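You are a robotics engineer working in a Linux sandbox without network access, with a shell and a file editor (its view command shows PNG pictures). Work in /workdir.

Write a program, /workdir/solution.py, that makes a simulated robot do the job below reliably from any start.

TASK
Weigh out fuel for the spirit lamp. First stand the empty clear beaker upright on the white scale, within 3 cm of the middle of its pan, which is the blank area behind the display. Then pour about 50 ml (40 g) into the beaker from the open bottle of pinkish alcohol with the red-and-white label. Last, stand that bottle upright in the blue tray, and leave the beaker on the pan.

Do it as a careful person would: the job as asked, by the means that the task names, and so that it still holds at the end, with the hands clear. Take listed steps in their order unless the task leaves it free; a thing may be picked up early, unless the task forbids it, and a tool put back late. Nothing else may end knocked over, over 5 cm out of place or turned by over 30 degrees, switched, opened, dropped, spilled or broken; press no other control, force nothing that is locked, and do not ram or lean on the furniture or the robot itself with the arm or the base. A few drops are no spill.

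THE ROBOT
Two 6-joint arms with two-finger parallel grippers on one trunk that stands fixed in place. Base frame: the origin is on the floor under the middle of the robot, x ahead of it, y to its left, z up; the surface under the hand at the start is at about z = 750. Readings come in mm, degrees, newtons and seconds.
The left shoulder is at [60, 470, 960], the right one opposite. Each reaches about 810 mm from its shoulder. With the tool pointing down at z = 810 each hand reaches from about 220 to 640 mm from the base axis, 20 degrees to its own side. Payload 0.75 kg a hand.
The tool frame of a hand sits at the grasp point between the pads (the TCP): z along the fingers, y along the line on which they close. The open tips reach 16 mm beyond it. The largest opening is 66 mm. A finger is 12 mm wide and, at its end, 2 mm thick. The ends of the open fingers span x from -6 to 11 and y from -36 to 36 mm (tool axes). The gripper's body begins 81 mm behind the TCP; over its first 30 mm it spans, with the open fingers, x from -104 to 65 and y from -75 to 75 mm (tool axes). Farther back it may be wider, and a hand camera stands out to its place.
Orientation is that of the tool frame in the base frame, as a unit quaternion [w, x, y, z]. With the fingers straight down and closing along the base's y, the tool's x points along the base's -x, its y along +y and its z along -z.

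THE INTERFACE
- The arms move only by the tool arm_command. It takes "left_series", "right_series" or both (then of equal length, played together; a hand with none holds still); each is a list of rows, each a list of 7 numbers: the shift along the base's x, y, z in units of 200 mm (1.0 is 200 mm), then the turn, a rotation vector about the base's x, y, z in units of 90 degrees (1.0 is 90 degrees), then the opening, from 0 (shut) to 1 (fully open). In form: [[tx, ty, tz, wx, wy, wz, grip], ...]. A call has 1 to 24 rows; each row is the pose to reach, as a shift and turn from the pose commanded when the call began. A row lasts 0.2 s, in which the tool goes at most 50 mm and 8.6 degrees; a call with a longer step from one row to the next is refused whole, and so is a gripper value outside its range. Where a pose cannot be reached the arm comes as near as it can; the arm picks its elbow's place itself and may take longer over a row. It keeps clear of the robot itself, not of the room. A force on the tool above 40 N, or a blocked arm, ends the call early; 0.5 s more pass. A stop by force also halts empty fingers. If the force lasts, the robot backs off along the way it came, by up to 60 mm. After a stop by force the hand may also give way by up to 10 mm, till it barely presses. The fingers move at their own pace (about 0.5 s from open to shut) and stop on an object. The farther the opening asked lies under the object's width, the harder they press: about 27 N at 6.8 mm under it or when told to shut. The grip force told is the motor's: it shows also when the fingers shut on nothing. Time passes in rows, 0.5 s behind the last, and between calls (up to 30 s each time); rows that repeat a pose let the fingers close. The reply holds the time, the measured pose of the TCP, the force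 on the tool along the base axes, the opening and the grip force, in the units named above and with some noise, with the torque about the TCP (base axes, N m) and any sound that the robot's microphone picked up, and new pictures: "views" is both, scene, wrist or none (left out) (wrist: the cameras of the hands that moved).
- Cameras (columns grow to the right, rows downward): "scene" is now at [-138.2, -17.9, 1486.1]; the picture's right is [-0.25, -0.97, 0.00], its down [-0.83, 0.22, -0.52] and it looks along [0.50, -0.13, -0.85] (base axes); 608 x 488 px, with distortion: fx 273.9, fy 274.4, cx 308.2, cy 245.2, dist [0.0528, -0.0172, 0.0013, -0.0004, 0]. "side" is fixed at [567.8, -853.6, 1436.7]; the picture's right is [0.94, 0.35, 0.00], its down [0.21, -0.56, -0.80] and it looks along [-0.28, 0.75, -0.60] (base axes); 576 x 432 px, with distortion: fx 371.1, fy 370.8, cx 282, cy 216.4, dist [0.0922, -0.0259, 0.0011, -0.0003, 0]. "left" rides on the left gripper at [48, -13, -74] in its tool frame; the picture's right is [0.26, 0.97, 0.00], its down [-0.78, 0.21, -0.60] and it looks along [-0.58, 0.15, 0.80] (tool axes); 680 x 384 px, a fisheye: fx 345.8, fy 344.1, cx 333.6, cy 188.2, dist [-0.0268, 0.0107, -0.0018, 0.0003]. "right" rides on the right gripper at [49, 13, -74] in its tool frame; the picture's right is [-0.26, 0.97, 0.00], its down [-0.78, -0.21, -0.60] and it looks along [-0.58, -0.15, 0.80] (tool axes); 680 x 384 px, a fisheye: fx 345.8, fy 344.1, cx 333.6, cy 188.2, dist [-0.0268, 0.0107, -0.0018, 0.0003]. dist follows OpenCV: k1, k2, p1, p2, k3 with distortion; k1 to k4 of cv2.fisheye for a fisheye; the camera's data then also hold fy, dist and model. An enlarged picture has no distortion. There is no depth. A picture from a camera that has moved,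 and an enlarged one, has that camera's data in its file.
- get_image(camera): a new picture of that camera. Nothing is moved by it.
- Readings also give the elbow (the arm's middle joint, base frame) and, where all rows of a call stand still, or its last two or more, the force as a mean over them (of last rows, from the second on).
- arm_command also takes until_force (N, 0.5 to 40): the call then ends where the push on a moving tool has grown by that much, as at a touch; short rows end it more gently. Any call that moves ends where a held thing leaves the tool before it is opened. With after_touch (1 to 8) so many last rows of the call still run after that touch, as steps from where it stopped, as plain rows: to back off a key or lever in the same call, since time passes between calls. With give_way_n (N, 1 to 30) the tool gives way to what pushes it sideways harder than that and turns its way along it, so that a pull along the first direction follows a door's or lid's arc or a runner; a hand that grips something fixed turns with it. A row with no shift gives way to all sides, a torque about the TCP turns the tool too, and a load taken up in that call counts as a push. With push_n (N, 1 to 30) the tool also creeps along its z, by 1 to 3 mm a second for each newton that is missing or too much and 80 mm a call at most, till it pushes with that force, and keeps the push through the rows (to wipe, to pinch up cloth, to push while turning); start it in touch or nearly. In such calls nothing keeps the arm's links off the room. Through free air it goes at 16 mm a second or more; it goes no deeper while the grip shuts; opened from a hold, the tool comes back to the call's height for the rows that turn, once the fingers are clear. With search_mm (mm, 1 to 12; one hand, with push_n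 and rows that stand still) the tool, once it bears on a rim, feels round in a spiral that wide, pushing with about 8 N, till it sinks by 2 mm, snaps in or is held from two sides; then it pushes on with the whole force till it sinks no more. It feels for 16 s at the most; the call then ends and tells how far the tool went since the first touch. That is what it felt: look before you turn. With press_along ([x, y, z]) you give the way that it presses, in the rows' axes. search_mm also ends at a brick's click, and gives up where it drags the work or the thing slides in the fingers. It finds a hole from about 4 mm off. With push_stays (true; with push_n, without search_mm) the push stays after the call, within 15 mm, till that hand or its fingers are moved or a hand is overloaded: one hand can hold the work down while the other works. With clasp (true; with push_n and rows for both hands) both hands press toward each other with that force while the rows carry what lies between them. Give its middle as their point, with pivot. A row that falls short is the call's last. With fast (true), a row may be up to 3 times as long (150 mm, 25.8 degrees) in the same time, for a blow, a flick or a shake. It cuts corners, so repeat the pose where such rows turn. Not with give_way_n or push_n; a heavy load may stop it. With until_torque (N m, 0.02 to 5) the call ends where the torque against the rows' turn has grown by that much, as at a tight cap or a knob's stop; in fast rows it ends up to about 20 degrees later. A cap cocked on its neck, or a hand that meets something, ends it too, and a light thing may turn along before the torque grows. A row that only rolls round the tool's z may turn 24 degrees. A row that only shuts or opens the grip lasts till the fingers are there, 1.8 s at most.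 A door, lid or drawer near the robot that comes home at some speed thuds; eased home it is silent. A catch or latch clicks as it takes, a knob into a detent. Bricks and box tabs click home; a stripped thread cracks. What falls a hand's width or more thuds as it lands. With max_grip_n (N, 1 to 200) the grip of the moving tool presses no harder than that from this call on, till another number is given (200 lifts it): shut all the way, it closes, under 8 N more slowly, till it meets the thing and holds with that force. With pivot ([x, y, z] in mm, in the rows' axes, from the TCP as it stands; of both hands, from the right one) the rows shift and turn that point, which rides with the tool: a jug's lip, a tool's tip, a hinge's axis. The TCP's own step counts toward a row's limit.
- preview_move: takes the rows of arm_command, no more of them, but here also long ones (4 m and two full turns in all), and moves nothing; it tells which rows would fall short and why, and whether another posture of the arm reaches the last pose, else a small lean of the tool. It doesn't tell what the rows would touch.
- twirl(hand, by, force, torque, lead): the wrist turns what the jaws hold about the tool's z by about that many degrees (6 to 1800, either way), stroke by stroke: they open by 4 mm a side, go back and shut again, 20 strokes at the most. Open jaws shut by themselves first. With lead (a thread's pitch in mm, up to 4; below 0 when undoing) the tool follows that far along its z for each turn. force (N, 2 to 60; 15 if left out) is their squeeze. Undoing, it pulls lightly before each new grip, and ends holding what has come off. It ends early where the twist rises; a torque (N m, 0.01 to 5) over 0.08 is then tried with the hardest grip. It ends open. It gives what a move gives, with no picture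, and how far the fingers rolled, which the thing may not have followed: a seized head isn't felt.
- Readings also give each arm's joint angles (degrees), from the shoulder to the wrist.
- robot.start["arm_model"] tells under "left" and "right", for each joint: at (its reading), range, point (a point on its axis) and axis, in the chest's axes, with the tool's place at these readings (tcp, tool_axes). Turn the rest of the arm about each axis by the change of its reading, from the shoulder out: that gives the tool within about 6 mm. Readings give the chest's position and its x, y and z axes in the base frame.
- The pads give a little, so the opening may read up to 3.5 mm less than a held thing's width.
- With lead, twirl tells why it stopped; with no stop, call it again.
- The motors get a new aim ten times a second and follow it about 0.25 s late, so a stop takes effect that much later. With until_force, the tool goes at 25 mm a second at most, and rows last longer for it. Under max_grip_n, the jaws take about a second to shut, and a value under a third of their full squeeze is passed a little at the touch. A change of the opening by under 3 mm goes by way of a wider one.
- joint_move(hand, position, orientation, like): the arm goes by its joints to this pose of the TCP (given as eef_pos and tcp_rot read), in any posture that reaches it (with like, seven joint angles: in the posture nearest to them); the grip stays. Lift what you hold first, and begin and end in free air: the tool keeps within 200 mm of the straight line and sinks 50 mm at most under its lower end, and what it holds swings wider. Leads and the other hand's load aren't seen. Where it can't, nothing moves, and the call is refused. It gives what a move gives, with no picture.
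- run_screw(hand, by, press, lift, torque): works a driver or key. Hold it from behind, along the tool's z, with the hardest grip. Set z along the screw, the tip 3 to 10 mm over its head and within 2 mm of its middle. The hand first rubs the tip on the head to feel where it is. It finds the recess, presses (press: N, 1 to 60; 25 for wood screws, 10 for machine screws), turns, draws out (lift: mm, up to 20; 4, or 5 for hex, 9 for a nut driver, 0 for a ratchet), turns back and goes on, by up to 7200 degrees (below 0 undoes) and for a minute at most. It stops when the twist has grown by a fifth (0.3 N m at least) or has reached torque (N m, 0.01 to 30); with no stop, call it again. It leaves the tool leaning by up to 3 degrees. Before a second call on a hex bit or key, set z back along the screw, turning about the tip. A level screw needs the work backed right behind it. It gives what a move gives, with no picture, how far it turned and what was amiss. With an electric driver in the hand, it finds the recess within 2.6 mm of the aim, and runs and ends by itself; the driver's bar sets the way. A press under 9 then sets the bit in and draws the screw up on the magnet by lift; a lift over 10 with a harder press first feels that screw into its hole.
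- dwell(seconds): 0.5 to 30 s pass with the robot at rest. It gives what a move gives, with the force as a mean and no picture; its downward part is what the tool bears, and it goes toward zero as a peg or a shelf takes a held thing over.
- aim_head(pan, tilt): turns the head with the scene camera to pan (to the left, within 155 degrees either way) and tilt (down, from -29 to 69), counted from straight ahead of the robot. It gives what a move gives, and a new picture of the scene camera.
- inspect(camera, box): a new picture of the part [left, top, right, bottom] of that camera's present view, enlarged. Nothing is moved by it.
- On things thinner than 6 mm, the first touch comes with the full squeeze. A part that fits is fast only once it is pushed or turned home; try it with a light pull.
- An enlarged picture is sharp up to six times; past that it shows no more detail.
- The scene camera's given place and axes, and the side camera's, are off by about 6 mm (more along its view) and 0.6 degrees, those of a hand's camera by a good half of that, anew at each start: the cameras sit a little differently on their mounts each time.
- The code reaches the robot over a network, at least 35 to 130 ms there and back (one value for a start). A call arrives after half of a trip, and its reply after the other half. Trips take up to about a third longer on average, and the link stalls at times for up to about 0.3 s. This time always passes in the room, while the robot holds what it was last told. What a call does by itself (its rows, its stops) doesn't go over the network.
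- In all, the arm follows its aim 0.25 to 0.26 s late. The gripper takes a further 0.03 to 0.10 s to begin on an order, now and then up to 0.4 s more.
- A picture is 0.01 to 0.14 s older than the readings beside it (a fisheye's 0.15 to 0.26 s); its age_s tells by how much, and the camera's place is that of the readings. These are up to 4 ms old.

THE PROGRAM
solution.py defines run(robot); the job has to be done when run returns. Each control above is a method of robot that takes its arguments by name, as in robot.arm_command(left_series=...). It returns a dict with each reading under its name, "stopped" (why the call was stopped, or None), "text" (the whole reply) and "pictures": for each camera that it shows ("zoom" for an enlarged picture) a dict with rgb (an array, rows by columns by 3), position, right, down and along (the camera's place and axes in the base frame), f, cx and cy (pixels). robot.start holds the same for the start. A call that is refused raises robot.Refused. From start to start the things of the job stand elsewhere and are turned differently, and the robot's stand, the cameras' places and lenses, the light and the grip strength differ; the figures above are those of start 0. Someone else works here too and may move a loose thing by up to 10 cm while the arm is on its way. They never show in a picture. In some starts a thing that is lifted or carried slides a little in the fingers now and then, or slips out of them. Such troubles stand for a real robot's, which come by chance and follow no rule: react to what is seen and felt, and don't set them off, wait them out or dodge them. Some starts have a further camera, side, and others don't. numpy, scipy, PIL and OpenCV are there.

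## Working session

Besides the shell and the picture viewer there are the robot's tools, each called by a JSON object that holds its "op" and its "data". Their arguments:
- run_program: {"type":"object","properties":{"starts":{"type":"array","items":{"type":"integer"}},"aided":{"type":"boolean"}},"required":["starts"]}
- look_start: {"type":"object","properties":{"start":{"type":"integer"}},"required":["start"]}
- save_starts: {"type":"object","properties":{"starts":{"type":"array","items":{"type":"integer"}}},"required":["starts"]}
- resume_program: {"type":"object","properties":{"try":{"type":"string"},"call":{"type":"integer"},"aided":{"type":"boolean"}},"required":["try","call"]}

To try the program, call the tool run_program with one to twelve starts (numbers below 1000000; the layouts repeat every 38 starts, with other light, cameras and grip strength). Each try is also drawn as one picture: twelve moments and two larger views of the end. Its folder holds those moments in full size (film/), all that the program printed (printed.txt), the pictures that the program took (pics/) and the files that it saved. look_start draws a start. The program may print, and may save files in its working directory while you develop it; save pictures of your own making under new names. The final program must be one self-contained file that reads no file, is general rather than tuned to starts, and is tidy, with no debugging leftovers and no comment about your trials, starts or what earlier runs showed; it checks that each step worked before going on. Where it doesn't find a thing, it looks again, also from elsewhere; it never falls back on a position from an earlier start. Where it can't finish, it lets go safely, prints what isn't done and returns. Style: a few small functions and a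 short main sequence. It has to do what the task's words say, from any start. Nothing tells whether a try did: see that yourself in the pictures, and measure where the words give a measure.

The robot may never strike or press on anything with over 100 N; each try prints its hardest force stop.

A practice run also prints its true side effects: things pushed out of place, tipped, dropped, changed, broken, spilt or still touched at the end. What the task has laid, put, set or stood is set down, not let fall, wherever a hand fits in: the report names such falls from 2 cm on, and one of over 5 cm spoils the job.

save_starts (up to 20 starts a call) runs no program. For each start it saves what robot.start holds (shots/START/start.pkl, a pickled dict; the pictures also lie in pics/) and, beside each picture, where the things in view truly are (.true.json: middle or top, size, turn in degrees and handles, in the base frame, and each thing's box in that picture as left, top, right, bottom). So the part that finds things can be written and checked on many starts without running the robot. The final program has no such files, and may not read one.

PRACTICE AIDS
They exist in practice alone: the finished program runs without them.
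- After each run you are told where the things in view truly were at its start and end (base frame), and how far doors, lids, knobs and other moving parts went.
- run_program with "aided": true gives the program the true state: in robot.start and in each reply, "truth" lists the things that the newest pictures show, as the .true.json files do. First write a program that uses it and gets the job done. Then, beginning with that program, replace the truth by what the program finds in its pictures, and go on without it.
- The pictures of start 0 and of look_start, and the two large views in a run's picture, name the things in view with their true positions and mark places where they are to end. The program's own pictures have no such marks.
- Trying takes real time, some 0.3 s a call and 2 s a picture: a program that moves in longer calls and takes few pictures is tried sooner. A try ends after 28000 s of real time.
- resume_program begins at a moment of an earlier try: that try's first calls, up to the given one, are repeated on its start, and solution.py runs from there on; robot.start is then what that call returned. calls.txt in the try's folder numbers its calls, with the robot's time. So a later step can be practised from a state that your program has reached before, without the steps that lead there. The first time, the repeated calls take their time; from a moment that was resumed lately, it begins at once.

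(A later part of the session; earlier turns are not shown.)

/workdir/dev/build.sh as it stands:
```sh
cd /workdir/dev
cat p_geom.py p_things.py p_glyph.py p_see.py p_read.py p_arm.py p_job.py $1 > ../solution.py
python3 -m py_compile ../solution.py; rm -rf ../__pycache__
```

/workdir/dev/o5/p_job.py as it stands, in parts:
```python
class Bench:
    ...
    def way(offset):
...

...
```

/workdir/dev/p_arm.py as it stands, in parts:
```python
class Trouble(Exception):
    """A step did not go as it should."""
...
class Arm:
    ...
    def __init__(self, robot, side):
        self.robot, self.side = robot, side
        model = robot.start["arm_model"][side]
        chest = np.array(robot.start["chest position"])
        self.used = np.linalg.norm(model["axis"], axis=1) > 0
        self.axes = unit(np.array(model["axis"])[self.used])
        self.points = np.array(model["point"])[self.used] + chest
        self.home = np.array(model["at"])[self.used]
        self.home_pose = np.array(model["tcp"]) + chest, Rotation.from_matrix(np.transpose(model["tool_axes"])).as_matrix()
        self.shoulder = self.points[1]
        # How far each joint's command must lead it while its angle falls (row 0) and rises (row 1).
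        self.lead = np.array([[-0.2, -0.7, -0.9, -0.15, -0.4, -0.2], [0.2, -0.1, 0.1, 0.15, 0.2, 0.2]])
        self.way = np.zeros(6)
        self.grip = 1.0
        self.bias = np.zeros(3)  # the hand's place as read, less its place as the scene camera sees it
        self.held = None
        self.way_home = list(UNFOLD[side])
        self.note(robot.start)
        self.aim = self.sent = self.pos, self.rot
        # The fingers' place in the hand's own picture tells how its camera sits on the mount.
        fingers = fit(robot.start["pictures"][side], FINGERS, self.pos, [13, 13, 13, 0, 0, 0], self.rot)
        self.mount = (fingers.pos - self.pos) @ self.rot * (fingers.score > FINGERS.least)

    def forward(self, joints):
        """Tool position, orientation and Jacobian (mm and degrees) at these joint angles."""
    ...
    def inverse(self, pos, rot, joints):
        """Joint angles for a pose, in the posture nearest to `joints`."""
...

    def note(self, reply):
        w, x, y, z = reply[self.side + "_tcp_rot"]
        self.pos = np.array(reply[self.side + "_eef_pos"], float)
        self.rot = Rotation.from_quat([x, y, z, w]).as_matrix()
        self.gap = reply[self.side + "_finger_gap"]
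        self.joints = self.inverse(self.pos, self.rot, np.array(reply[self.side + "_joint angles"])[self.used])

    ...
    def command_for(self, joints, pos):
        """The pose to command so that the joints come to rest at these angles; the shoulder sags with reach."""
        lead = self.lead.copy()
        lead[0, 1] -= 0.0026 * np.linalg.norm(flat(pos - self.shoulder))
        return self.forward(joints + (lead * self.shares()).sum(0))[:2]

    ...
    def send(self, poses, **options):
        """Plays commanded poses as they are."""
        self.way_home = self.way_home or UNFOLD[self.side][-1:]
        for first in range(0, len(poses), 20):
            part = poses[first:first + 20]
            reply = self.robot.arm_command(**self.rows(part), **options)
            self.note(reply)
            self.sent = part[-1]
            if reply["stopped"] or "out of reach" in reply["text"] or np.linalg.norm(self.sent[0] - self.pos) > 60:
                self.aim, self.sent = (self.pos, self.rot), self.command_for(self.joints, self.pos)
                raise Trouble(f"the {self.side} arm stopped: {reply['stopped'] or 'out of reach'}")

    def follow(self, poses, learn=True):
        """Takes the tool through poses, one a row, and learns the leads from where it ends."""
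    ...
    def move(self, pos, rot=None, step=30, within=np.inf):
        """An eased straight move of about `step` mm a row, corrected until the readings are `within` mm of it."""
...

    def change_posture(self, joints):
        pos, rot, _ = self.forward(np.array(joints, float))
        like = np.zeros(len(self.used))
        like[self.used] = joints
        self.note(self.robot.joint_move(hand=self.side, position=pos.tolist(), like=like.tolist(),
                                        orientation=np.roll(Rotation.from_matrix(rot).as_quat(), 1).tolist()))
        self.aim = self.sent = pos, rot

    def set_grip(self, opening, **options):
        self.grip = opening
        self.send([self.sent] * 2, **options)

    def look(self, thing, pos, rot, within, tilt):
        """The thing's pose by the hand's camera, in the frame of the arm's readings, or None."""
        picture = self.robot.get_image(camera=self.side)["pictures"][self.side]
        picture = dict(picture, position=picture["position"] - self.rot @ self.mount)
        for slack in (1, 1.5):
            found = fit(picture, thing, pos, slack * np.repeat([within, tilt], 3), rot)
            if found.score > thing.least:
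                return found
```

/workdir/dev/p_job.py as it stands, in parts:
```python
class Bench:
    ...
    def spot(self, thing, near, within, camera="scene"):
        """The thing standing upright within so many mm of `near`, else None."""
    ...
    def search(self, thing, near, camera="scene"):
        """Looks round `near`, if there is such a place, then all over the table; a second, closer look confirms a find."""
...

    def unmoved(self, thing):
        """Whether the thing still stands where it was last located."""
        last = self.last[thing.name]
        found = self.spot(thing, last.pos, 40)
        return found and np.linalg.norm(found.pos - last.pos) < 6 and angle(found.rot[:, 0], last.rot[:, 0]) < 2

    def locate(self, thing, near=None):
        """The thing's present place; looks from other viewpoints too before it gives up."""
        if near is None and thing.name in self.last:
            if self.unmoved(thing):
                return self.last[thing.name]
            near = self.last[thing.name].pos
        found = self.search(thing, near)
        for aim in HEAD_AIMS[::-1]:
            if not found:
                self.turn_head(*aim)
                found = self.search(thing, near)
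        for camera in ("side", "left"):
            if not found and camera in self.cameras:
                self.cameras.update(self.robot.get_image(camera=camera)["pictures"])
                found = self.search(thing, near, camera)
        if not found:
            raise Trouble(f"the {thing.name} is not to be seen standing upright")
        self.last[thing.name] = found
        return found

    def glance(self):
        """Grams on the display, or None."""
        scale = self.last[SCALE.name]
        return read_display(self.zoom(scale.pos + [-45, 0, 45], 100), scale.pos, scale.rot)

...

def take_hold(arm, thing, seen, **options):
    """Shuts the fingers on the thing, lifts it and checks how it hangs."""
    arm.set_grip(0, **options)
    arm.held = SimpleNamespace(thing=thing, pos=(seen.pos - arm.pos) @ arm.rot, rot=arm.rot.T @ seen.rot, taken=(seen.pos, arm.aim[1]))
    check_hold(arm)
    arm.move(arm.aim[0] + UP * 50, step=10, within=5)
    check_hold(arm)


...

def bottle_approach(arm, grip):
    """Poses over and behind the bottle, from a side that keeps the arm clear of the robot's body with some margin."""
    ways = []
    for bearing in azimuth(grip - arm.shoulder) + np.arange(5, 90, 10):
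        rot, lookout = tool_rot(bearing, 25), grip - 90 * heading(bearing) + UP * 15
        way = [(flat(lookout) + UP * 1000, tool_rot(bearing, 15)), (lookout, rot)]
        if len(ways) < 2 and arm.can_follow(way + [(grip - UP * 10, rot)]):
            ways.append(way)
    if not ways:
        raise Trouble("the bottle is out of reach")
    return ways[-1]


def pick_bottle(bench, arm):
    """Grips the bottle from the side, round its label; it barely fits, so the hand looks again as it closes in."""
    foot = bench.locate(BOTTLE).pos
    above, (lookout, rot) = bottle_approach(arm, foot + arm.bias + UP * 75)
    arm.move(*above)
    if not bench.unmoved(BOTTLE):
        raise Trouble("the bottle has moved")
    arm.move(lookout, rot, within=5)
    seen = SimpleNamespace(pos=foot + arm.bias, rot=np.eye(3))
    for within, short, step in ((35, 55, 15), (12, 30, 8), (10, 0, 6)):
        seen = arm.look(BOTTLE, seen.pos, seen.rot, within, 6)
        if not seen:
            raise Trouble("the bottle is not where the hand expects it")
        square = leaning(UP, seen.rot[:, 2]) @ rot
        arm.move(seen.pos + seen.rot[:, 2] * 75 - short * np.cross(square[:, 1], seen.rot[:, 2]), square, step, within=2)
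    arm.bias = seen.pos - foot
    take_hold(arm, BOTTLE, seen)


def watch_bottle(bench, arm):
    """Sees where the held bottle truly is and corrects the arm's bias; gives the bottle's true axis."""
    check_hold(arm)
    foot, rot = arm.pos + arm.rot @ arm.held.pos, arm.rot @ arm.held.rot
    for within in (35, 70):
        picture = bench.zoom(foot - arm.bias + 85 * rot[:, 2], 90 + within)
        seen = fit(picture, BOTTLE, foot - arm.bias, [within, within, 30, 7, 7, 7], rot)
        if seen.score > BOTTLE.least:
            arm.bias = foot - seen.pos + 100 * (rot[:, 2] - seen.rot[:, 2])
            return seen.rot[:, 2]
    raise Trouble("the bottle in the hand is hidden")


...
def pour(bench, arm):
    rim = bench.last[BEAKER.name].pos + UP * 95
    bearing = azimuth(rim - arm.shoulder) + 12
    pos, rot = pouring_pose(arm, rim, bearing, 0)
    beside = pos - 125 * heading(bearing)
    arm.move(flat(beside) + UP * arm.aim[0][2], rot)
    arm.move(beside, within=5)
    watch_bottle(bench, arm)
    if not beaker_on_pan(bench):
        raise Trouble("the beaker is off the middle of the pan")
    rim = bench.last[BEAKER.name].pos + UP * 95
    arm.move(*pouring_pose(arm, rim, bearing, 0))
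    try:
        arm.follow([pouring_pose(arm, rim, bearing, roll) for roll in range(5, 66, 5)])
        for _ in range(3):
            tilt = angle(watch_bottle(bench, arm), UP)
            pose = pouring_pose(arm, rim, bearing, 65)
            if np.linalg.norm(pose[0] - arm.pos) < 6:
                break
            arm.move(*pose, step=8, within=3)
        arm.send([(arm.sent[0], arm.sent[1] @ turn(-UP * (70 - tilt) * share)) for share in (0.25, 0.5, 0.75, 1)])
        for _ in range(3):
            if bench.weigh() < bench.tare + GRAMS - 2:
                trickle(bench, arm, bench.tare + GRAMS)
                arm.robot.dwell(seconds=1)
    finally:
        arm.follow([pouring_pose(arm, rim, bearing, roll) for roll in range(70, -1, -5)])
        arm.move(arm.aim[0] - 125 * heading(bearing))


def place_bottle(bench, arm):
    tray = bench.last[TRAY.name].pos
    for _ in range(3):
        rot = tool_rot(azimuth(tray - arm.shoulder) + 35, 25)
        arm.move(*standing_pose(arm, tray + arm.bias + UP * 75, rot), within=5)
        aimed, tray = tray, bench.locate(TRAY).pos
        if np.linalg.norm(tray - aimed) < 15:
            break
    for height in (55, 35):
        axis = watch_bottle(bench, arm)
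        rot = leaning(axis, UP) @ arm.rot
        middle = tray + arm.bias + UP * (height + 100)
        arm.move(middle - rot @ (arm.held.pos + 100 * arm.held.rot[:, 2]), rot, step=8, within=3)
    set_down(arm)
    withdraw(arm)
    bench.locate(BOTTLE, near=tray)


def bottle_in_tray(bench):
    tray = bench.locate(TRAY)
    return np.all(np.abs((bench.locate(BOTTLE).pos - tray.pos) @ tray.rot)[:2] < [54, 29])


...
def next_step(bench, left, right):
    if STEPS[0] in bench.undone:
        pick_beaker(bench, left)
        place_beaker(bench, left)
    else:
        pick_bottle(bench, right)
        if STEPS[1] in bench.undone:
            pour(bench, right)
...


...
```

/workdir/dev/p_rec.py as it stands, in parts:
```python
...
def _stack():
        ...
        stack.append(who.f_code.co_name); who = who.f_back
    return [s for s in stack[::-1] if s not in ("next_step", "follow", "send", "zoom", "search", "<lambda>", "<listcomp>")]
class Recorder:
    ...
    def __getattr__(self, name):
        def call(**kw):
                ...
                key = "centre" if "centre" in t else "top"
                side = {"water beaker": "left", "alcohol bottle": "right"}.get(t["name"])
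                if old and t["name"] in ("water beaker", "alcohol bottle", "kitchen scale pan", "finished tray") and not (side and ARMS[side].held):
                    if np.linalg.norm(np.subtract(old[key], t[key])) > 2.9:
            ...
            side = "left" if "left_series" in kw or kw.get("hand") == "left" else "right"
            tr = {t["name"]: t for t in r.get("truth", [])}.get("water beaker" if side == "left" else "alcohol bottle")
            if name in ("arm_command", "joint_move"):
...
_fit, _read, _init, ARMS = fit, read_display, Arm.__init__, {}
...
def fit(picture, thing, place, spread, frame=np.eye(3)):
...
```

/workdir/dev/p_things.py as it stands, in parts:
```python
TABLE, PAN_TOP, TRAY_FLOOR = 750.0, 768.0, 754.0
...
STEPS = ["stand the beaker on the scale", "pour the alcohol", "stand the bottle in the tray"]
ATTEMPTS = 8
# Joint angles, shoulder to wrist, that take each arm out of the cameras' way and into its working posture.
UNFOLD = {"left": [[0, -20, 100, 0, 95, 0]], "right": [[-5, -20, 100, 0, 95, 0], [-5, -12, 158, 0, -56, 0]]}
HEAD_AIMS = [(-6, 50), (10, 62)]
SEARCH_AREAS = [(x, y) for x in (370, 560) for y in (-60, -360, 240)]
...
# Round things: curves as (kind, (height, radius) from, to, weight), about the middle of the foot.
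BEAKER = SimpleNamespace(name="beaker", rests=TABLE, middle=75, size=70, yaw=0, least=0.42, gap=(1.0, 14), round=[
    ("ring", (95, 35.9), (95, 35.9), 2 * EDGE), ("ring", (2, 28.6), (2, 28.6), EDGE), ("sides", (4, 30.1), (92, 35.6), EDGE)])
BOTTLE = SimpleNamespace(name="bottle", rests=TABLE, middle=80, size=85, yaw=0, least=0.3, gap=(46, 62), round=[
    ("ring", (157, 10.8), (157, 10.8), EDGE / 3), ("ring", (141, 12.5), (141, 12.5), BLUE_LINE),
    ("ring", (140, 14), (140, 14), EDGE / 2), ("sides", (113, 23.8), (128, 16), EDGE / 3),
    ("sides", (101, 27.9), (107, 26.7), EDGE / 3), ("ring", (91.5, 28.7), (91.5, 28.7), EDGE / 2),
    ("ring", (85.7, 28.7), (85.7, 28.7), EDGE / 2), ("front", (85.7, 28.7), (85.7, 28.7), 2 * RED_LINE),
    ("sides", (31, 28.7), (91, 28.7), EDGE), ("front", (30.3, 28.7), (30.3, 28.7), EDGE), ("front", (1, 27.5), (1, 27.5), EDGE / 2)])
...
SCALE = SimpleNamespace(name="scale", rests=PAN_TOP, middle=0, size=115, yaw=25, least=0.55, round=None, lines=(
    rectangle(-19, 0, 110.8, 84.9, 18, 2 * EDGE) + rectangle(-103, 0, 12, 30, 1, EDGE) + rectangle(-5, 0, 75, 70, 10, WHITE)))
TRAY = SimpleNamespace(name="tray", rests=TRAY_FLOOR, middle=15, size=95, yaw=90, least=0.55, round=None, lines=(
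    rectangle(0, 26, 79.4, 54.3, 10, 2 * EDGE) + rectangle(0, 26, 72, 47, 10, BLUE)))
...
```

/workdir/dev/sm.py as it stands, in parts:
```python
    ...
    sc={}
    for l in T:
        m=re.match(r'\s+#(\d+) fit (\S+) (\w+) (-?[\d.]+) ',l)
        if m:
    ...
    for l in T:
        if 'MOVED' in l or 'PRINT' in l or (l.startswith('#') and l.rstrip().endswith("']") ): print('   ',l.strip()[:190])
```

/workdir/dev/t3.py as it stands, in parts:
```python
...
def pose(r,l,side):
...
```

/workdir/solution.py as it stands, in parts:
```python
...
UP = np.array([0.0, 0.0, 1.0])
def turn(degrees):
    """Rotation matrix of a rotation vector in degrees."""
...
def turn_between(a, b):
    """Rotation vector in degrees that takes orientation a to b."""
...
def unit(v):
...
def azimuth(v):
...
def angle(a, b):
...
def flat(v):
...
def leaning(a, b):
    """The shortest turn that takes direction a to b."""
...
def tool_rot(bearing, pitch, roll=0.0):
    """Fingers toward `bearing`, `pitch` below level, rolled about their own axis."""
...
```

View /workdir/pics/a.png

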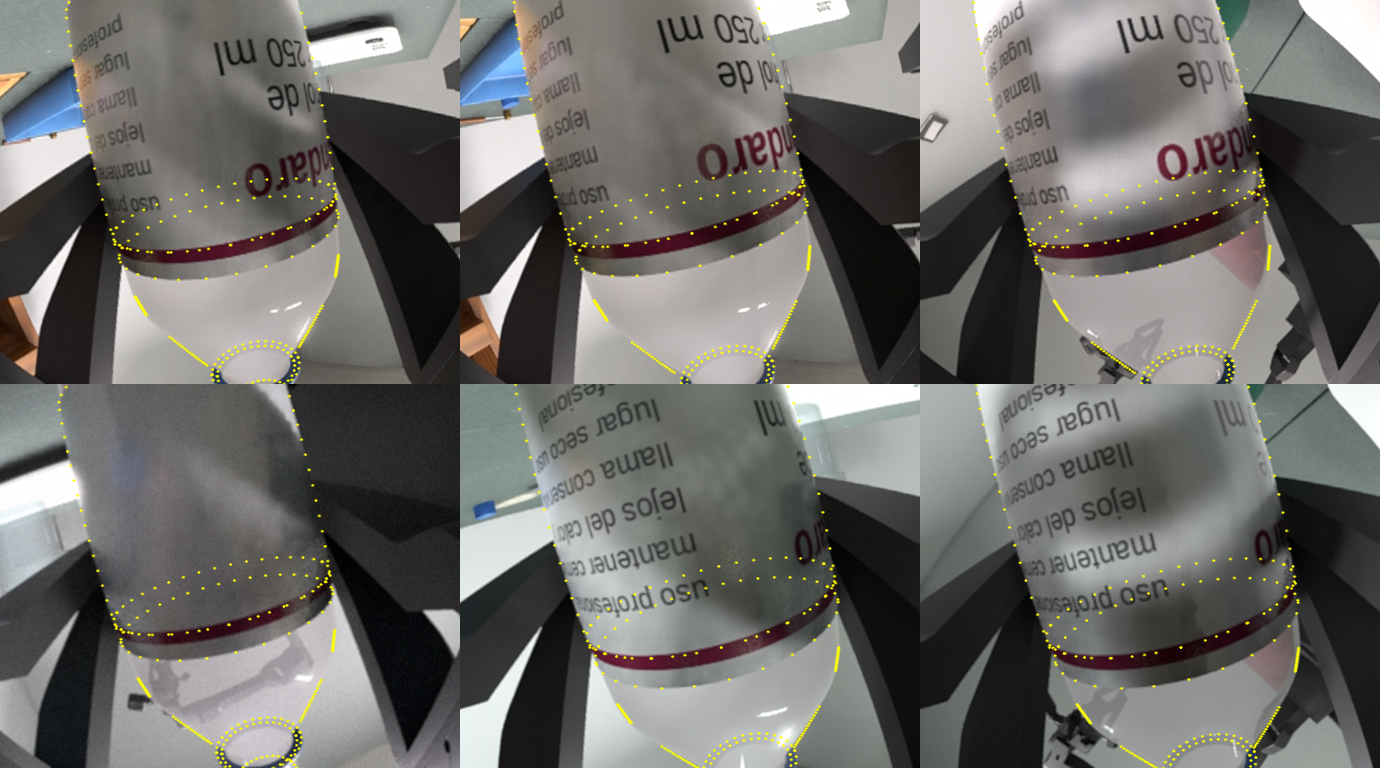

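```bash
cd /workdir/dev; python3 - <<'E'
import re
def sub(s,a,b):
    assert s.count(a)==1,(s.count(a),a); return s.replace(a,b)
def block(s,a,b,new):
    i=s.index(a); j=s.index(b,i) if b else len(s); return s[:i]+new+s[j:]
s=open('p_things.py').read()
s=block(s,'ATTEMPTS = 8','HEAD_AIMS','''ATTEMPTS = 10
# Parked postures, out of the cameras' way: joint angles from shoulder to wrist, with the fingers down or level.
OVERHEAD, SIDEWAYS = [0, -20, 100, 0, 95, 0], [-5, -12, 158, 0, -56, 0]
''')
s=sub(s,'least=0.42, gap=(1.0, 14),','least=0.42, gap=(1.0, 14), play=(8, 14),')
s=sub(s,'least=0.3, gap=(46, 62),','least=0.3, gap=(46, 62), play=(10, 8),')
open('p_things.py','w').write(s)

s=open('p_arm.py').read()
s=sub(s,"        self.way_home = list(UNFOLD[side])\n","        self.posture, self.parked = OVERHEAD, False\n")
s=sub(s,"        self.way_home = self.way_home or UNFOLD[self.side][-1:]\n","        self.parked = False\n")
s=sub(s,"        self.robot, self.side = robot, side\n","        self.robot, self.side, self.sign = robot, side, 1 if side == \"left\" else -1\n")
s=block(s,'    def change_posture','    def set_grip','''    def park(self, posture):
        if self.parked and posture == self.posture:
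            return
        pos, rot, _ = self.forward(np.array(posture, float))
        like = np.zeros(len(self.used))
        like[self.used] = posture
        self.note(self.robot.joint_move(hand=self.side, position=pos.tolist(), like=like.tolist(),
                                        orientation=np.roll(Rotation.from_matrix(rot).as_quat(), 1).tolist()))
        self.aim = self.sent = pos, rot
        self.posture, self.parked = posture, True

''')
s=sub(s,'''    def note(self, reply):''','''    def distance(self, place):
        return np.linalg.norm(flat(place - self.shoulder))

    def bearing(self, place):
        return azimuth(place - self.shoulder)

    def reaches(self, pos, rot):
        """Whether the tool gets there with the elbow still somewhat bent."""
        joints = self.inverse(pos, rot, self.joints)
        return joints[2] > 25 and np.linalg.norm(self.forward(joints)[0] - pos) < 1

    def note(self, reply):''')
s=sub(s,"0.0026 * np.linalg.norm(flat(pos - self.shoulder))","0.0026 * self.distance(pos)")
s=block(s,'    def look(',None,'''    def look(self, thing, pos, rot, within, tilt):
        """The thing's pose by the hand's camera, in the frame of the arm's readings, or None."""
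        for _ in range(2):
            picture = self.robot.get_image(camera=self.side)["pictures"][self.side]
            picture = dict(picture, position=picture["position"] - self.rot @ self.mount)
            found = fit(picture, thing, pos, np.repeat([within, tilt], 3), rot)
            if found.score > 0.85 * thing.least:
                return found
''')
open('p_arm.py','w').write(s)

s=open('p_job.py').read()
s=block(s,'    def unmoved(','        found = self.search(thing, near)\n','''    def locate(self, thing, near=None):
        """The thing's present place; looks from other viewpoints too before it gives up."""
        if near is None and thing.name in self.last:
            last = self.last[thing.name]
            found, near = self.spot(thing, last.pos, 40), last.pos
            if found and np.linalg.norm(found.pos - near) < 6 and angle(found.rot[:, 0], last.rot[:, 0]) < 2:
                return last
''')
s=sub(s,'''    def glance(self):''','''    def unmoved(self, thing):
        before = self.last[thing.name].pos
        return np.linalg.norm(self.locate(thing).pos - before) < 10

    def glance(self):''')
s=block(s,'def take_hold(','def bottle_approach','''def close_in(arm, thing, near, grasp, stages):
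    """Nears a grasp in stages of (leeway, mm short of it, step), looking before each; gives the thing's pose."""
    seen = SimpleNamespace(pos=near, rot=np.eye(3))
    for within, short, step in stages:
        seen = arm.look(thing, seen.pos, seen.rot, within, 6)
        if not seen:
            raise Trouble(f"the {thing.name} is not where the {arm.side} hand expects it")
        point, rot, way_in = grasp
        lean = leaning(UP, seen.rot[:, 2])
        arm.move(seen.pos + lean @ (point - short * way_in), lean @ rot, step, within=2.5)
    return seen


def take_hold(arm, thing, seen, force):
    """Shuts the fingers on the thing, lifts it and checks how it hangs."""
    arm.set_grip(0, max_grip_n=force)
    arm.held = SimpleNamespace(thing=thing, pos=(seen.pos - arm.pos) @ arm.rot, rot=arm.rot.T @ seen.rot, taken=(seen.pos, arm.aim[1]))
    check_hold(arm)
    arm.move(arm.aim[0] + UP * 45, step=10, within=5)
    check_hold(arm)


def holding(arm):
    return arm.held and arm.held.thing.gap[0] < arm.gap < arm.held.thing.gap[1]


def check_hold(arm):
    """Makes sure the thing is in the fingers and, where the camera can tell, measures anew how it sits."""
    held = arm.held
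    if not holding(arm):
        raise Trouble(f"the {held.thing.name} is not in the fingers")
    seen = arm.look(held.thing, arm.pos + arm.rot @ held.pos, arm.rot @ held.rot, *held.thing.play)
    if seen:
        held.pos, held.rot = (seen.pos - arm.pos) @ arm.rot, arm.rot.T @ seen.rot


def standing_pose(arm, foot, rot):
    """The tool pose, turned about as `rot`, that has the held thing's foot at `foot`, as upright as the reach allows."""
    lean = turn_between(np.eye(3), leaning(rot @ arm.held.rot[:, 2], UP))
    rots = [turn(share * lean) @ rot for share in (1, 0.7, 0.4, 0)]
    poses = [(foot - r @ arm.held.pos, r) for r in rots]
    return next((pose for pose in poses if arm.reaches(*pose)), poses[-1])


def carry(arm, foot, rot):
    """Takes the held thing to a place in the air, rising first if that is higher."""
    pos, rot = standing_pose(arm, foot, rot)
    if pos[2] > arm.aim[0][2] + 20:
        arm.move(flat(arm.aim[0]) + UP * pos[2], step=15)
    arm.move(pos, rot, within=5)


def lower(arm, landed=lambda: False):
    """Lowers the held thing until it has landed or the hand stays behind its aim."""
    arm.move(arm.aim[0] - UP * 10, step=4)
    lags = []
    for _ in range(25):
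        lags.append(arm.pos[2] - arm.aim[0][2])
        if landed() or lags[-1] - min(lags) > 7:
            return
        arm.follow([(arm.aim[0] - UP * 3, arm.aim[1])], learn=False)
    raise Trouble(f"the {arm.held.thing.name} finds nothing to stand on")


def let_go(arm):
    """Opens the fingers, backs off and parks."""
    arm.held = None
    if arm.grip < 1:
        arm.set_grip(1.0)
    if arm.pos[2] < 960:
        arm.move(arm.aim[0] - 70 * arm.aim[1][:, 2] + UP * 20, step=10)
        arm.move(flat(arm.aim[0]) + UP * 1020)
    arm.park(arm.posture)


def withdraw(arm):
    """Puts back what the hand still holds and gets it out of the way."""
    if holding(arm):
        foot, rot = arm.held.taken
        carry(arm, foot + UP * 70, rot)
        check_hold(arm)
        carry(arm, foot + UP * 30, rot)
        lower(arm)
    let_go(arm)


def deliver(bench, arm, support, hover, landed=lambda: False):
    """Sets the held thing down below where `hover` brings it, going after the support if that has been moved."""
    for _ in range(3):
        goal = hover(bench.last[support.name])
        if bench.unmoved(support):
            lower(arm, landed)
            if bench.unmoved(support):
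                thing = arm.held.thing
                let_go(arm)
                return bench.locate(thing, near=goal)
    raise Trouble(f"the {support.name} doesn't stay in place")


def pitch_toward(arm, *places):
    """The steepest pitch at which the tool reaches these places."""
    return np.interp(max(map(arm.distance, places)), [600, 700, 760], [75, 51, 30])


def beaker_route(bench, left, right):
    """The hand for the beaker and its goal on the scale's axes: the pan or, if neither hand reaches both, a place between."""
    scale, foot = bench.last[SCALE.name], bench.last[BEAKER.name].pos
    between = np.array([-100, 145, TABLE - PAN_TOP])
    arm = max(left, right, key=lambda arm: pitch_toward(arm, foot, scale.pos))
    if pitch_toward(arm, foot, scale.pos) > 62 or np.linalg.norm(scale.pos + scale.rot @ between - foot) < 40:
        return arm, np.zeros(3)
    return left, between


def pick_beaker(bench, arm, offset):
    """Pinches the beaker's wall from above, just under the rim; the beaker is too wide for the fingers to span."""
    scale, foot = bench.last[SCALE.name], bench.last[BEAKER.name].pos
    rot = tool_rot(arm.bearing(foot) - 20 * arm.sign, pitch_toward(arm, foot, scale.pos + scale.rot @ offset))
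    lookout = foot + UP * 95 - rot @ [-20, 10 * arm.sign, 70]
    arm.park(OVERHEAD)
    arm.grip = 0.75
    arm.move(flat(lookout) + UP * 1000, rot)
    arm.move(lookout, within=5)
    side = -arm.sign * rot[:, 1]
    rot = turn(np.cross(UP, side) * 4) @ rot
    seen = close_in(arm, BEAKER, foot, (UP * 84 + side * 34, rot, rot[:, 2]), [(35, 48, 15), (12, 8, 8), (10, 0, 5)])
    arm.bias = seen.pos - foot
    take_hold(arm, BEAKER, seen, 20)


def place_beaker(bench, arm, offset):
    def hover(scale):
        goal, (taken, rot) = scale.pos + scale.rot @ offset, arm.held.taken
        rot = turn(UP * (arm.bearing(goal) - arm.bearing(taken))) @ rot
        carry(arm, goal + arm.bias + UP * 42, rot)
        check_hold(arm)
        carry(arm, goal + arm.bias + UP * 28, rot)
        return goal

    empty = bench.grams
    deliver(bench, arm, SCALE, hover, lambda: not offset.any() and (bench.glance() or 0) > empty + 3)


def beaker_on_pan(bench):
    pan = bench.locate(SCALE).pos
    return np.linalg.norm(bench.locate(BEAKER).pos - pan) < 22


''')
s=sub(s,"    empty = bench.grams\n    deliver(bench, arm, SCALE, hover, lambda: not offset.any() and (bench.glance() or 0) > empty + 3)","    deliver(bench, arm, SCALE, hover, lambda: not offset.any() and (bench.glance() or 0) > 3)")
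s=sub(s,"azimuth(grip - arm.shoulder)","arm.bearing(grip)")
s=sub(s,"azimuth(rim - arm.shoulder)","arm.bearing(rim)")
s=block(s,'    foot = bench.locate(BOTTLE).pos\n','def watch_bottle','''    arm.park(SIDEWAYS)
    foot = bench.locate(BOTTLE).pos
    above, (lookout, rot) = bottle_approach(arm, foot + UP * 75)
    arm.move(*above)
    if not bench.unmoved(BOTTLE):
        raise Trouble("the bottle has moved")
    arm.move(lookout, rot, within=5)
    seen = close_in(arm, BOTTLE, foot, (UP * 75, rot, unit(flat(rot[:, 2]))), [(45, 55, 15), (12, 30, 8), (10, 0, 6)])
    arm.bias = seen.pos - foot
    take_hold(arm, BOTTLE, seen, 200)


''')
s=block(s,'def place_bottle','def bottle_in_tray','''def place_bottle(bench, arm):
    def hover(tray):
        carry(arm, tray.pos + arm.bias + UP * 75, tool_rot(arm.bearing(tray.pos) + 35, 25))
        for height in (55, 38):
            rot = leaning(watch_bottle(bench, arm), UP) @ arm.rot
            middle = tray.pos + arm.bias + UP * (height + 100)
            arm.move(middle - rot @ (arm.held.pos + 100 * arm.held.rot[:, 2]), rot, step=8, within=3)
        return tray.pos

    deliver(bench, arm, TRAY, hover)


''')
s=sub(s,'''        pick_beaker(bench, left)
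        place_beaker(bench, left)
''','''        arm, offset = beaker_route(bench, left, right)
        pick_beaker(bench, arm, offset)
        place_beaker(bench, arm, offset)
''')
open('p_job.py','w').write(s)

s=open('p_rec.py').read()
s=sub(s,'''                side = {"water beaker": "left", "alcohol bottle": "right"}.get(t["name"])
''','''                inhand = any(a.held and a.held.thing.name in t["name"] for a in ARMS.values())
''')
s=sub(s,"not (side and ARMS[side].held)","not inhand")
s=sub(s,'.get("water beaker" if side == "left" else "alcohol bottle")','.get("water beaker" if ARMS[side].posture == OVERHEAD else "alcohol bottle")')
s=sub(s,'"<lambda>", "<listcomp>"','"<lambda>", "<listcomp>", "deliver", "take_stock", "beaker_on_pan", "bottle_in_tray"')
open('p_rec.py','w').write(s)
s=open('sm.py').read()
s=sub(s,"    for l in T:\n        if 'MOVED'","""    def small(l):
        v=re.findall(r'\\[([-\\d., ]+)\\]',l)
        if 'MOVED' not in l or len(v)<2: return False
        a,b=[[float(x) for x in w.split(',')] for w in v[:2]]
        return sum((x-y)**2 for x,y in zip(a,b))<64 and int(float(l.split()[-1].replace('None','0')))<7
    shown=0
    for l in T:
        if small(l) or shown>9: continue
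        shown+= 'MOVED' in l or 'PRINT' in l
        if 'MOVED'""")
s=sub(s,"l.strip()[:190]","l.strip().replace('.0,',',').replace('.0]',']')[:150]")
open('sm.py','w').write(s)
E
sh build.sh p_rec.py; python3 -m pyflakes ../solution.py 2>&1 | head
```

```text
python3.13: No module named pyflakes
```

{"op": "run_program", "data": {"starts": [7,11,9,14,15,5], "aided": true}}

```text
start 7: the program ran to its end; ended at 222 s after 228 calls; force stops 0; side effects: none; picture: runs/012_start7/film.png
truly, at the start (base frame, mm): water beaker middle [488.0, 109.0, 798.0], turned 130.0 degrees; kitchen scale pan top [468.0, -91.0, 768.0], turned -90.0 degrees; alcohol bottle middle [343.0, -286.0, 829.0], turned -75.0 degrees; finished tray top [603.0, -403.0, 754.0], turned 178.0 degrees; kitchen scale tare button middle [364.0, -146.0, 769.0], slid to -0.0 (shut 0.0, open 2.0); kitchen scale middle [450.0, -91.0, 759.0], turned -90.0 degrees; green mixing bowl middle [630.0, 19.0, 788.0], turned -90.0 degrees
truly, at the end (base frame, mm): water beaker middle [469.0, -95.0, 816.0], turned 92.0 degrees; kitchen scale pan top [468.0, -91.0, 768.0], turned -90.0 degrees; alcohol bottle middle [603.0, -403.0, 833.0], turned -98.0 degrees; finished tray top [603.0, -403.0, 754.0], turned 178.0 degrees; yellow note middle [742.0, -582.0, 1027.0], turned -90.0 degrees; blue job tray middle [603.0, -403.0, 765.0], turned 178.0 degrees; white plastic dish middle [755.0, -564.0, 1067.0], turned -90.0 degrees; beige note middle [743.0, -697.0, 1012.0], turned -90.0 degrees; black phone middle [763.0, -430.0, 829.0], turned -46.0 degrees; cream note middle [735.0, -778.0, 1012.0], turned -90.0 degrees; mint cast with wax rim middle [632.0, -788.0, 766.0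], turned -88.0 degrees; grey phone stand middle [758.0, -541.0, 766.0], turned -96.0 degrees; kitchen scale tare button middle [364.0, -146.0, 769.0], slid to -0.0 (shut 0.0, open 2.0)
truly, parts that move: kitchen scale tare button slides from 0 (shut) to 2 (open) mm: -0 at the start, -0 to -0 on the way, -0 at the end; articulator upper arm turns from 0 (shut) to 115 (open) degrees: -0 at the start, -0 to -0 on the way, -0 at the end; top bench drawer unit drawer slides from 0 (shut) to 495 (open) mm: 0 at the start, 0 to 0 on the way, 0 at the end; second bench drawer unit drawer slides from 0 (shut) to 495 (open) mm: 0 at the start, 0 to 0 on the way, 0 at the end; tooth case lid turns from 0 (shut) to 150 (open) degrees: -0 at the start, -0 to -0 on the way, -0 at the end
the beaker is not where the left hand expects it
Done: 39 g poured.

start 11: the program ran to its end; ended at 273 s after 298 calls; force stops 0; side effects: none; picture: runs/012_start11/film.png
truly, at the start (base frame, mm): water beaker middle [428.0, 161.0, 798.0], turned -157.0 degrees; kitchen scale pan top [468.0, -101.0, 768.0], turned -90.0 degrees; alcohol bottle middle [381.0, -291.0, 829.0], turned -66.0 degrees; finished tray top [578.0, -418.0, 754.0], turned 67.0 degrees; kitchen scale tare button middle [364.0, -156.0, 769.0], slid to -0.0 (shut 0.0, open 2.0); kitchen scale middle [450.0, -101.0, 759.0], turned -90.0 degrees; blue job tray middle [578.0, -418.0, 765.0], turned 67.0 degrees; green mixing bowl middle [630.0, 9.0, 788.0], turned -90.0 degrees
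truly, at the end (base frame, mm): water beaker middle [471.0, -93.0, 816.0], turned 174.0 degrees; kitchen scale pan top [468.0, -101.0, 768.0], turned -90.0 degrees; alcohol bottle middle [576.0, -414.0, 833.0], turned -78.0 degrees; finished tray top [579.0, -418.0, 754.0], turned 66.0 degrees; blue job tray middle [579.0, -418.0, 765.0], turned 66.0 degrees; yellow note middle [742.0, -582.0, 1027.0], turned -90.0 degrees; white plastic dish middle [755.0, -564.0, 1067.0], turned -90.0 degrees; beige note middle [743.0, -697.0, 1012.0], turned -90.0 degrees; black phone middle [763.0, -430.0, 829.0], turned -46.0 degrees; cream note middle [735.0, -778.0, 1012.0], turned -90.0 degrees; grey phone stand middle [758.0, -541.0, 766.0], turned -96.0 degrees; mint cast with wax rim middle [632.0, -788.0, 766.0], turned -88.0 degrees; tooth case lid middle [750.0, -708.0, 780.0], turned to -0.0 degrees (shut 0.0, open 150.0); kitchen scale tare button middle [364.0, -156.0, 769.0], slid to -0.0 (shut 0.0, open 2.0); tooth case middle [750.0, -708.0, 772.0], turned -86.0 degrees; bagged cast middle [801.0, -625.0, 796.0], turned 60.0 degrees
truly, parts that move: kitchen scale tare button slides from 0 (shut) to 2 (open) mm: -0 at the start, -0 to -0 on the way, -0 at the end; top bench drawer unit drawer slides from 0 (shut) to 495 (open) mm: 0 at the start, 0 to 0 on the way, 0 at the end; articulator upper arm turns from 0 (shut) to 115 (open) degrees: -0 at the start, -0 to -0 on the way, -0 at the end; second bench drawer unit drawer slides from 0 (shut) to 495 (open) mm: 0 at the start, 0 to 0 on the way, 0 at the end; tooth case lid turns from 0 (shut) to 150 (open) degrees: -0 at the start, -0 to -0 on the way, -0 at the end
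Done: 40 g poured.

start 9: the program ran to its end; ended at 215 s after 227 calls; force stops 0; side effects: none; picture: runs/012_start9/film.png
truly, at the start (base frame, mm): water beaker middle [475.0, 140.0, 798.0], turned 80.0 degrees; kitchen scale pan top [418.0, -138.0, 768.0], turned -90.0 degrees; alcohol bottle middle [348.0, -354.0, 829.0], turned -65.0 degrees; finished tray top [540.0, -373.0, 754.0], turned 171.0 degrees; kitchen scale middle [400.0, -138.0, 759.0], turned -90.0 degrees; kitchen scale tare button middle [314.0, -193.0, 769.0], slid to -0.0 (shut 0.0, open 2.0); green mixing bowl middle [580.0, -28.0, 788.0], turned -90.0 degrees
truly, at the end (base frame, mm): water beaker middle [420.0, -139.0, 816.0], turned 41.0 degrees; kitchen scale pan top [418.0, -138.0, 768.0], turned -90.0 degrees; alcohol bottle middle [541.0, -372.0, 833.0], turned -75.0 degrees; finished tray top [540.0, -373.0, 754.0], turned 171.0 degrees; yellow note middle [692.0, -632.0, 1027.0], turned -90.0 degrees; white plastic dish middle [705.0, -614.0, 1067.0], turned -90.0 degrees; blue job tray middle [540.0, -373.0, 765.0], turned 171.0 degrees; black phone middle [713.0, -480.0, 829.0], turned -46.0 degrees; beige note middle [693.0, -747.0, 1012.0], turned -90.0 degrees; grey phone stand middle [708.0, -591.0, 766.0], turned -96.0 degrees; kitchen scale tare button middle [314.0, -193.0, 769.0], slid to -0.0 (shut 0.0, open 2.0); cream note middle [685.0, -828.0, 1012.0], turned -90.0 degrees; bagged cast middle [751.0, -675.0, 796.0], turned 60.0 degrees; yellow study cast middle [787.0, -730.0, 1074.0], turned -100.0 degrees; tooth case lid middle [700.0, -758.0, 780.0], turned to -0.0 degrees (shut 0.0, open 150.0); mint cast with wax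 rim middle [582.0, -838.0, 766.0], turned -88.0 degrees
truly, parts that move: kitchen scale tare button slides from 0 (shut) to 2 (open) mm: -0 at the start, -0 to -0 on the way, -0 at the end; articulator upper arm turns from 0 (shut) to 115 (open) degrees: -0 at the start, -0 to -0 on the way, -0 at the end; tooth case lid turns from 0 (shut) to 150 (open) degrees: -0 at the start, -0 to -0 on the way, -0 at the end
the beaker is not where the left hand expects it
Done: 39 g poured.

start 14: the program ran to its end; ended at 1187 s after 1206 calls; force stops 0; side effects: none; picture: runs/012_start14/film.png
truly, at the start (base frame, mm): water beaker middle [305.0, 295.0, 798.0], turned 157.0 degrees; kitchen scale pan top [418.0, 104.0, 768.0], turned -90.0 degrees; alcohol bottle middle [325.0, -60.0, 829.0], turned 51.0 degrees; finished tray top [623.0, -97.0, 754.0], turned -26.0 degrees; kitchen scale tare button middle [314.0, 49.0, 769.0], slid to -0.0 (shut 0.0, open 2.0); kitchen scale middle [400.0, 104.0, 759.0], turned -90.0 degrees; green mixing bowl middle [580.0, 214.0, 788.0], turned -90.0 degrees; plaster mixing spatula middle [633.0, 95.0, 755.0], turned -28.0 degrees; articulator upper arm middle [701.0, 264.0, 804.0], turned to -0.0 degrees (shut 0.0, open 115.0); brass hinge articulator middle [715.0, 264.0, 785.0], turned -90.0 degrees; top bench drawer unit drawer middle [499.0, 150.0, 636.0], slid to 0.0 (shut 0.0, open 495.0)
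truly, at the end (base frame, mm): water beaker middle [420.0, 103.0, 816.0], turned 145.0 degrees; kitchen scale pan top [418.0, 104.0, 768.0], turned -90.0 degrees; alcohol bottle middle [318.0, -27.0, 829.0], turned 101.0 degrees; finished tray top [624.0, -96.0, 754.0], turned -27.0 degrees; yellow note middle [692.0, -532.0, 1027.0], turned -90.0 degrees; white plastic dish middle [705.0, -514.0, 1067.0], turned -90.0 degrees; beige note middle [693.0, -647.0, 1012.0], turned -90.0 degrees; cream note middle [685.0, -728.0, 1012.0], turned -90.0 degrees; black phone middle [713.0, -380.0, 829.0], turned -46.0 degrees; mint cast with wax rim middle [582.0, -738.0, 766.0], turned -88.0 degrees; grey phone stand middle [708.0, -491.0, 766.0], turned -96.0 degrees; tooth case lid middle [700.0, -658.0, 780.0], turned to -0.0 degrees (shut 0.0, open 150.0); yellow study cast middle [787.0, -630.0, 1074.0], turned -100.0 degrees; grinding bur middle [665.0, -733.0, 786.0], turned 149.0 degrees; tooth case middle [700.0, -658.0, 772.0], turned -86.0 degrees; grinding bur middle [670.0, -712.0, 782.0], turned 1.0 degrees
truly, parts that move: kitchen scale tare button slides from 0 (shut) to 2 (open) mm: -0 at the start, -0 to -0 on the way, -0 at the end; articulator upper arm turns from 0 (shut) to 115 (open) degrees: -0 at the start, -0 to -0 on the way, -0 at the end; top bench drawer unit drawer slides from 0 (shut) to 495 (open) mm: 0 at the start, 0 to 0 on the way, 0 at the end; second bench drawer unit drawer slides from 0 (shut) to 495 (open) mm: 0 at the start, 0 to 0 on the way, 0 at the end; tooth case lid turns from 0 (shut) to 150 (open) degrees: -0 at the start, -0 to -0 on the way, -0 at the end; tooth case lid turns from 0 (shut) to 150 (open) degrees: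 -0 at the start, -0 to -0 on the way, -0 at the end; tooth case lid turns from 0 (shut) to 150 (open) degrees: -0 at the start, -0 to -0 on the way, -0 at the end
the tray doesn't stay in place
the tray doesn't stay in place
the tray doesn't stay in place
the tray doesn't stay in place
the tray doesn't stay in place
the tray doesn't stay in place
the tray doesn't stay in place
the tray doesn't stay in place
the tray doesn't stay in place
Not done: stand the bottle in the tray

start 15: the program ran to its end; ended at 1132 s after 1072 calls; force stops 0; side effects: none; picture: runs/012_start15/film.png
truly, at the start (base frame, mm): water beaker middle [382.0, 144.0, 798.0], turned -2.0 degrees; kitchen scale pan top [336.0, 0.0, 768.0], turned -90.0 degrees; alcohol bottle middle [307.0, -170.0, 829.0], turned 61.0 degrees; finished tray top [550.0, -314.0, 754.0], turned -47.0 degrees; kitchen scale tare button middle [232.0, -55.0, 769.0], slid to -0.0 (shut 0.0, open 2.0); kitchen scale middle [318.0, 0.0, 759.0], turned -90.0 degrees; green mixing bowl middle [498.0, 110.0, 788.0], turned -90.0 degrees; plaster mixing spatula middle [551.0, -9.0, 755.0], turned -28.0 degrees; blue job tray middle [550.0, -314.0, 765.0], turned -47.0 degrees
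truly, at the end (base frame, mm): water beaker middle [335.0, -3.0, 816.0], turned -10.0 degrees; kitchen scale pan top [336.0, 0.0, 768.0], turned -90.0 degrees; alcohol bottle middle [314.0, -140.0, 829.0], turned 64.0 degrees; finished tray top [551.0, -314.0, 754.0], turned -47.0 degrees; yellow note middle [692.0, -582.0, 1027.0], turned -90.0 degrees; white plastic dish middle [705.0, -564.0, 1067.0], turned -90.0 degrees; beige note middle [693.0, -697.0, 1012.0], turned -90.0 degrees; blue job tray middle [551.0, -314.0, 765.0], turned -47.0 degrees; black phone middle [713.0, -430.0, 829.0], turned -46.0 degrees; cream note middle [685.0, -778.0, 1012.0], turned -90.0 degrees; grey phone stand middle [708.0, -541.0, 766.0], turned -96.0 degrees; mint cast with wax rim middle [582.0, -788.0, 766.0], turned -88.0 degrees; yellow study cast middle [787.0, -680.0, 1074.0], turned -100.0 degrees; bagged cast middle [751.0, -625.0, 796.0], turned 60.0 degrees; tooth case lid middle [700.0, -708.0, 780.0], turned to -0.0 degrees (shut 0.0, open 150.0); tooth case middle [700.0, -708.0, 772.0], turned -86.0 degrees
truly, parts that move: kitchen scale tare button slides from 0 (shut) to 2 (open) mm: -0 at the start, -0 to -0 on the way, -0 at the end; articulator upper arm turns from 0 (shut) to 115 (open) degrees: -0 at the start, -0 to -0 on the way, -0 at the end; top bench drawer unit drawer slides from 0 (shut) to 495 (open) mm: 0 at the start, 0 to 0 on the way, 0 at the end; tooth case lid turns from 0 (shut) to 150 (open) degrees: -0 at the start, -0 to -0 on the way, -0 at the end
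the tray doesn't stay in place
the tray doesn't stay in place
the tray doesn't stay in place
the tray doesn't stay in place
the tray doesn't stay in place
the tray doesn't stay in place
the tray doesn't stay in place
the tray doesn't stay in place
the tray doesn't stay in place
Not done: stand the bottle in the tray

start 5: the program ran to its end; ended at 186 s after 197 calls; force stops 0; side effects: none; picture: runs/012_start5/film.png
truly, at the start (base frame, mm): water beaker middle [378.0, 315.0, 798.0], turned 165.0 degrees; kitchen scale pan top [468.0, 66.0, 768.0], turned -90.0 degrees; alcohol bottle middle [312.0, -108.0, 829.0], turned 163.0 degrees; finished tray top [528.0, -224.0, 754.0], turned -172.0 degrees; kitchen scale tare button middle [364.0, 11.0, 769.0], slid to -0.0 (shut 0.0, open 2.0); kitchen scale middle [450.0, 66.0, 759.0], turned -90.0 degrees; green mixing bowl middle [630.0, 176.0, 788.0], turned -90.0 degrees; blue job tray middle [528.0, -224.0, 765.0], turned -172.0 degrees
truly, at the end (base frame, mm): water beaker middle [464.0, 66.0, 816.0], turned 159.0 degrees; kitchen scale pan top [468.0, 66.0, 768.0], turned -90.0 degrees; alcohol bottle middle [526.0, -222.0, 833.0], turned 149.0 degrees; finished tray top [528.0, -224.0, 754.0], turned -172.0 degrees; yellow note middle [742.0, -582.0, 1027.0], turned -90.0 degrees; white plastic dish middle [755.0, -564.0, 1067.0], turned -90.0 degrees; beige note middle [743.0, -697.0, 1012.0], turned -90.0 degrees; black phone middle [763.0, -430.0, 829.0], turned -46.0 degrees; blue job tray middle [528.0, -224.0, 765.0], turned -172.0 degrees; cream note middle [735.0, -778.0, 1012.0], turned -90.0 degrees; grey phone stand middle [758.0, -541.0, 766.0], turned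 -96.0 degrees; mint cast with wax rim middle [632.0, -788.0, 766.0], turned -88.0 degrees; tooth case lid middle [750.0, -708.0, 780.0], turned to -0.0 degrees (shut 0.0, open 150.0)
truly, parts that move: kitchen scale tare button slides from 0 (shut) to 2 (open) mm: -0 at the start, -0 to -0 on the way, -0 at the end; top bench drawer unit drawer slides from 0 (shut) to 495 (open) mm: 0 at the start, 0 to 0 on the way, 0 at the end; articulator upper arm turns from 0 (shut) to 115 (open) degrees: -0 at the start, -0 to -0 on the way, -0 at the end; second bench drawer unit drawer slides from 0 (shut) to 495 (open) mm: 0 at the start, 0 to 0 on the way, 0 at the end; tooth case lid turns from 0 (shut) to 150 (open) degrees: -0 at the start, -0 to -0 on the way, -0 at the end
the beaker is not where the left hand expects it
Done: 41 g poured.
```

```bash
cd /workdir/dev; python3 sm.py 012 | cut -c1-260
```

```text
== 012_start5 #189 180.1 | bea-look .66 .13 .13 .72 .64 .64 bea-held .49 sca-unm .85 bot-unm .69 bot-look .53 .57 .55 bot-held .41 bot-watch .55 .45 .57 .55 tra-unm .60
    #14 MOVED pick_beaker/close_in/move water beaker [373, 309, 798] [340, 272, 798] tilt 0
    #16 PRINT the beaker is not where the left hand expects it
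    #197 PRINT Done: 41 g poured.
== 012_start7 #220 216.6 | bea-look .72 .07 .08 .69 .59 .54 .51 .45 .49 bea-held .34 sca-unm .89 bot-unm .76 bot-look .55 .60 .56 bot-held .44 bot-watch .62 .51 .47 .50 .53 .57 tra-unm .61
    #12 MOVED pick_beaker/close_in/move water beaker [490, 109, 798] [567, 126, 798] tilt 0
    #14 PRINT the beaker is not where the left hand expects it
    #228 PRINT Done: 39 g poured.
== 012_start9 #219 209.1 | bea-look .63 .10 .09 .57 .67 .58 .54 .47 .48 bea-held .41 sca-unm .88 bot-unm .76 bot-look .55 .61 .60 bot-held .41 bot-watch .60 .56 .55 .58 .57 .59 tra-unm .57
    #14 MOVED pick_beaker/close_in/move water beaker [464, 138, 798] [418, 128, 798] tilt 0
    #16 PRINT the beaker is not where the left hand expects it
    #227 PRINT Done: 39 g poured.
== 012_start11 #290 266.9 | bea-look .73 .64 .70 .58 .52 .57 bea-held .44 sca-unm .91 bot-unm .80 bot-look .43 .60 .59 bot-held .48 bot-watch .60 .45 .51 .49 .52 .52 .51 .48 tra-unm .26
    #298 PRINT Done: 40 g poured.
== 012_start14 #1197 1181.4 | bea-look .71 .63 .58 bea-held .51 sca-unm .87 bot-unm .75 bot-look .60 .61 .60 .58 .62 .60 .57 .61 .59 .57 .61 .58 .55 .60 .59 .57 .60 .59 .56 .60 .57 .58 .62 .56 .59 .62 .58 bot-held .11 bot-watch .55 .42 .42 .41 .63 .61 .62 .60 
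    #222 PRINT the tray doesn't stay in place
    #319 PRINT the tray doesn't stay in place
    #445 PRINT the tray doesn't stay in place
    #569 PRINT the tray doesn't stay in place
    #708 PRINT the tray doesn't stay in place
    #824 PRINT the tray doesn't stay in place
    #961 PRINT the tray doesn't stay in place
    #1079 PRINT the tray doesn't stay in place
    #1179 PRINT the tray doesn't stay in place
    #1206 PRINT Not done: stand the bottle in the tray
== 012_start15 #1063 1125.9 | bea-look .68 .63 .65 bea-held .44 sca-unm .79 bot-unm .79 bot-look .50 .57 .55 .53 .58 .56 .52 .58 .55 .49 .58 .56 .52 .58 .56 .51 .58 .57 .52 .57 .56 .53 .57 .55 .48 .57 .55 bot-held .41 bot-watch .62 .52 .55 .55 .69 .66 .69 .67 
    #206 PRINT the tray doesn't stay in place
    #305 PRINT the tray doesn't stay in place
    #406 PRINT the tray doesn't stay in place
    #504 PRINT the tray doesn't stay in place
    #626 PRINT the tray doesn't stay in place
    #726 PRINT the tray doesn't stay in place
    #824 PRINT the tray doesn't stay in place
    #924 PRINT the tray doesn't stay in place
    #1045 PRINT the tray doesn't stay in place
    #1072 PRINT Not done: stand the bottle in the tray
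```

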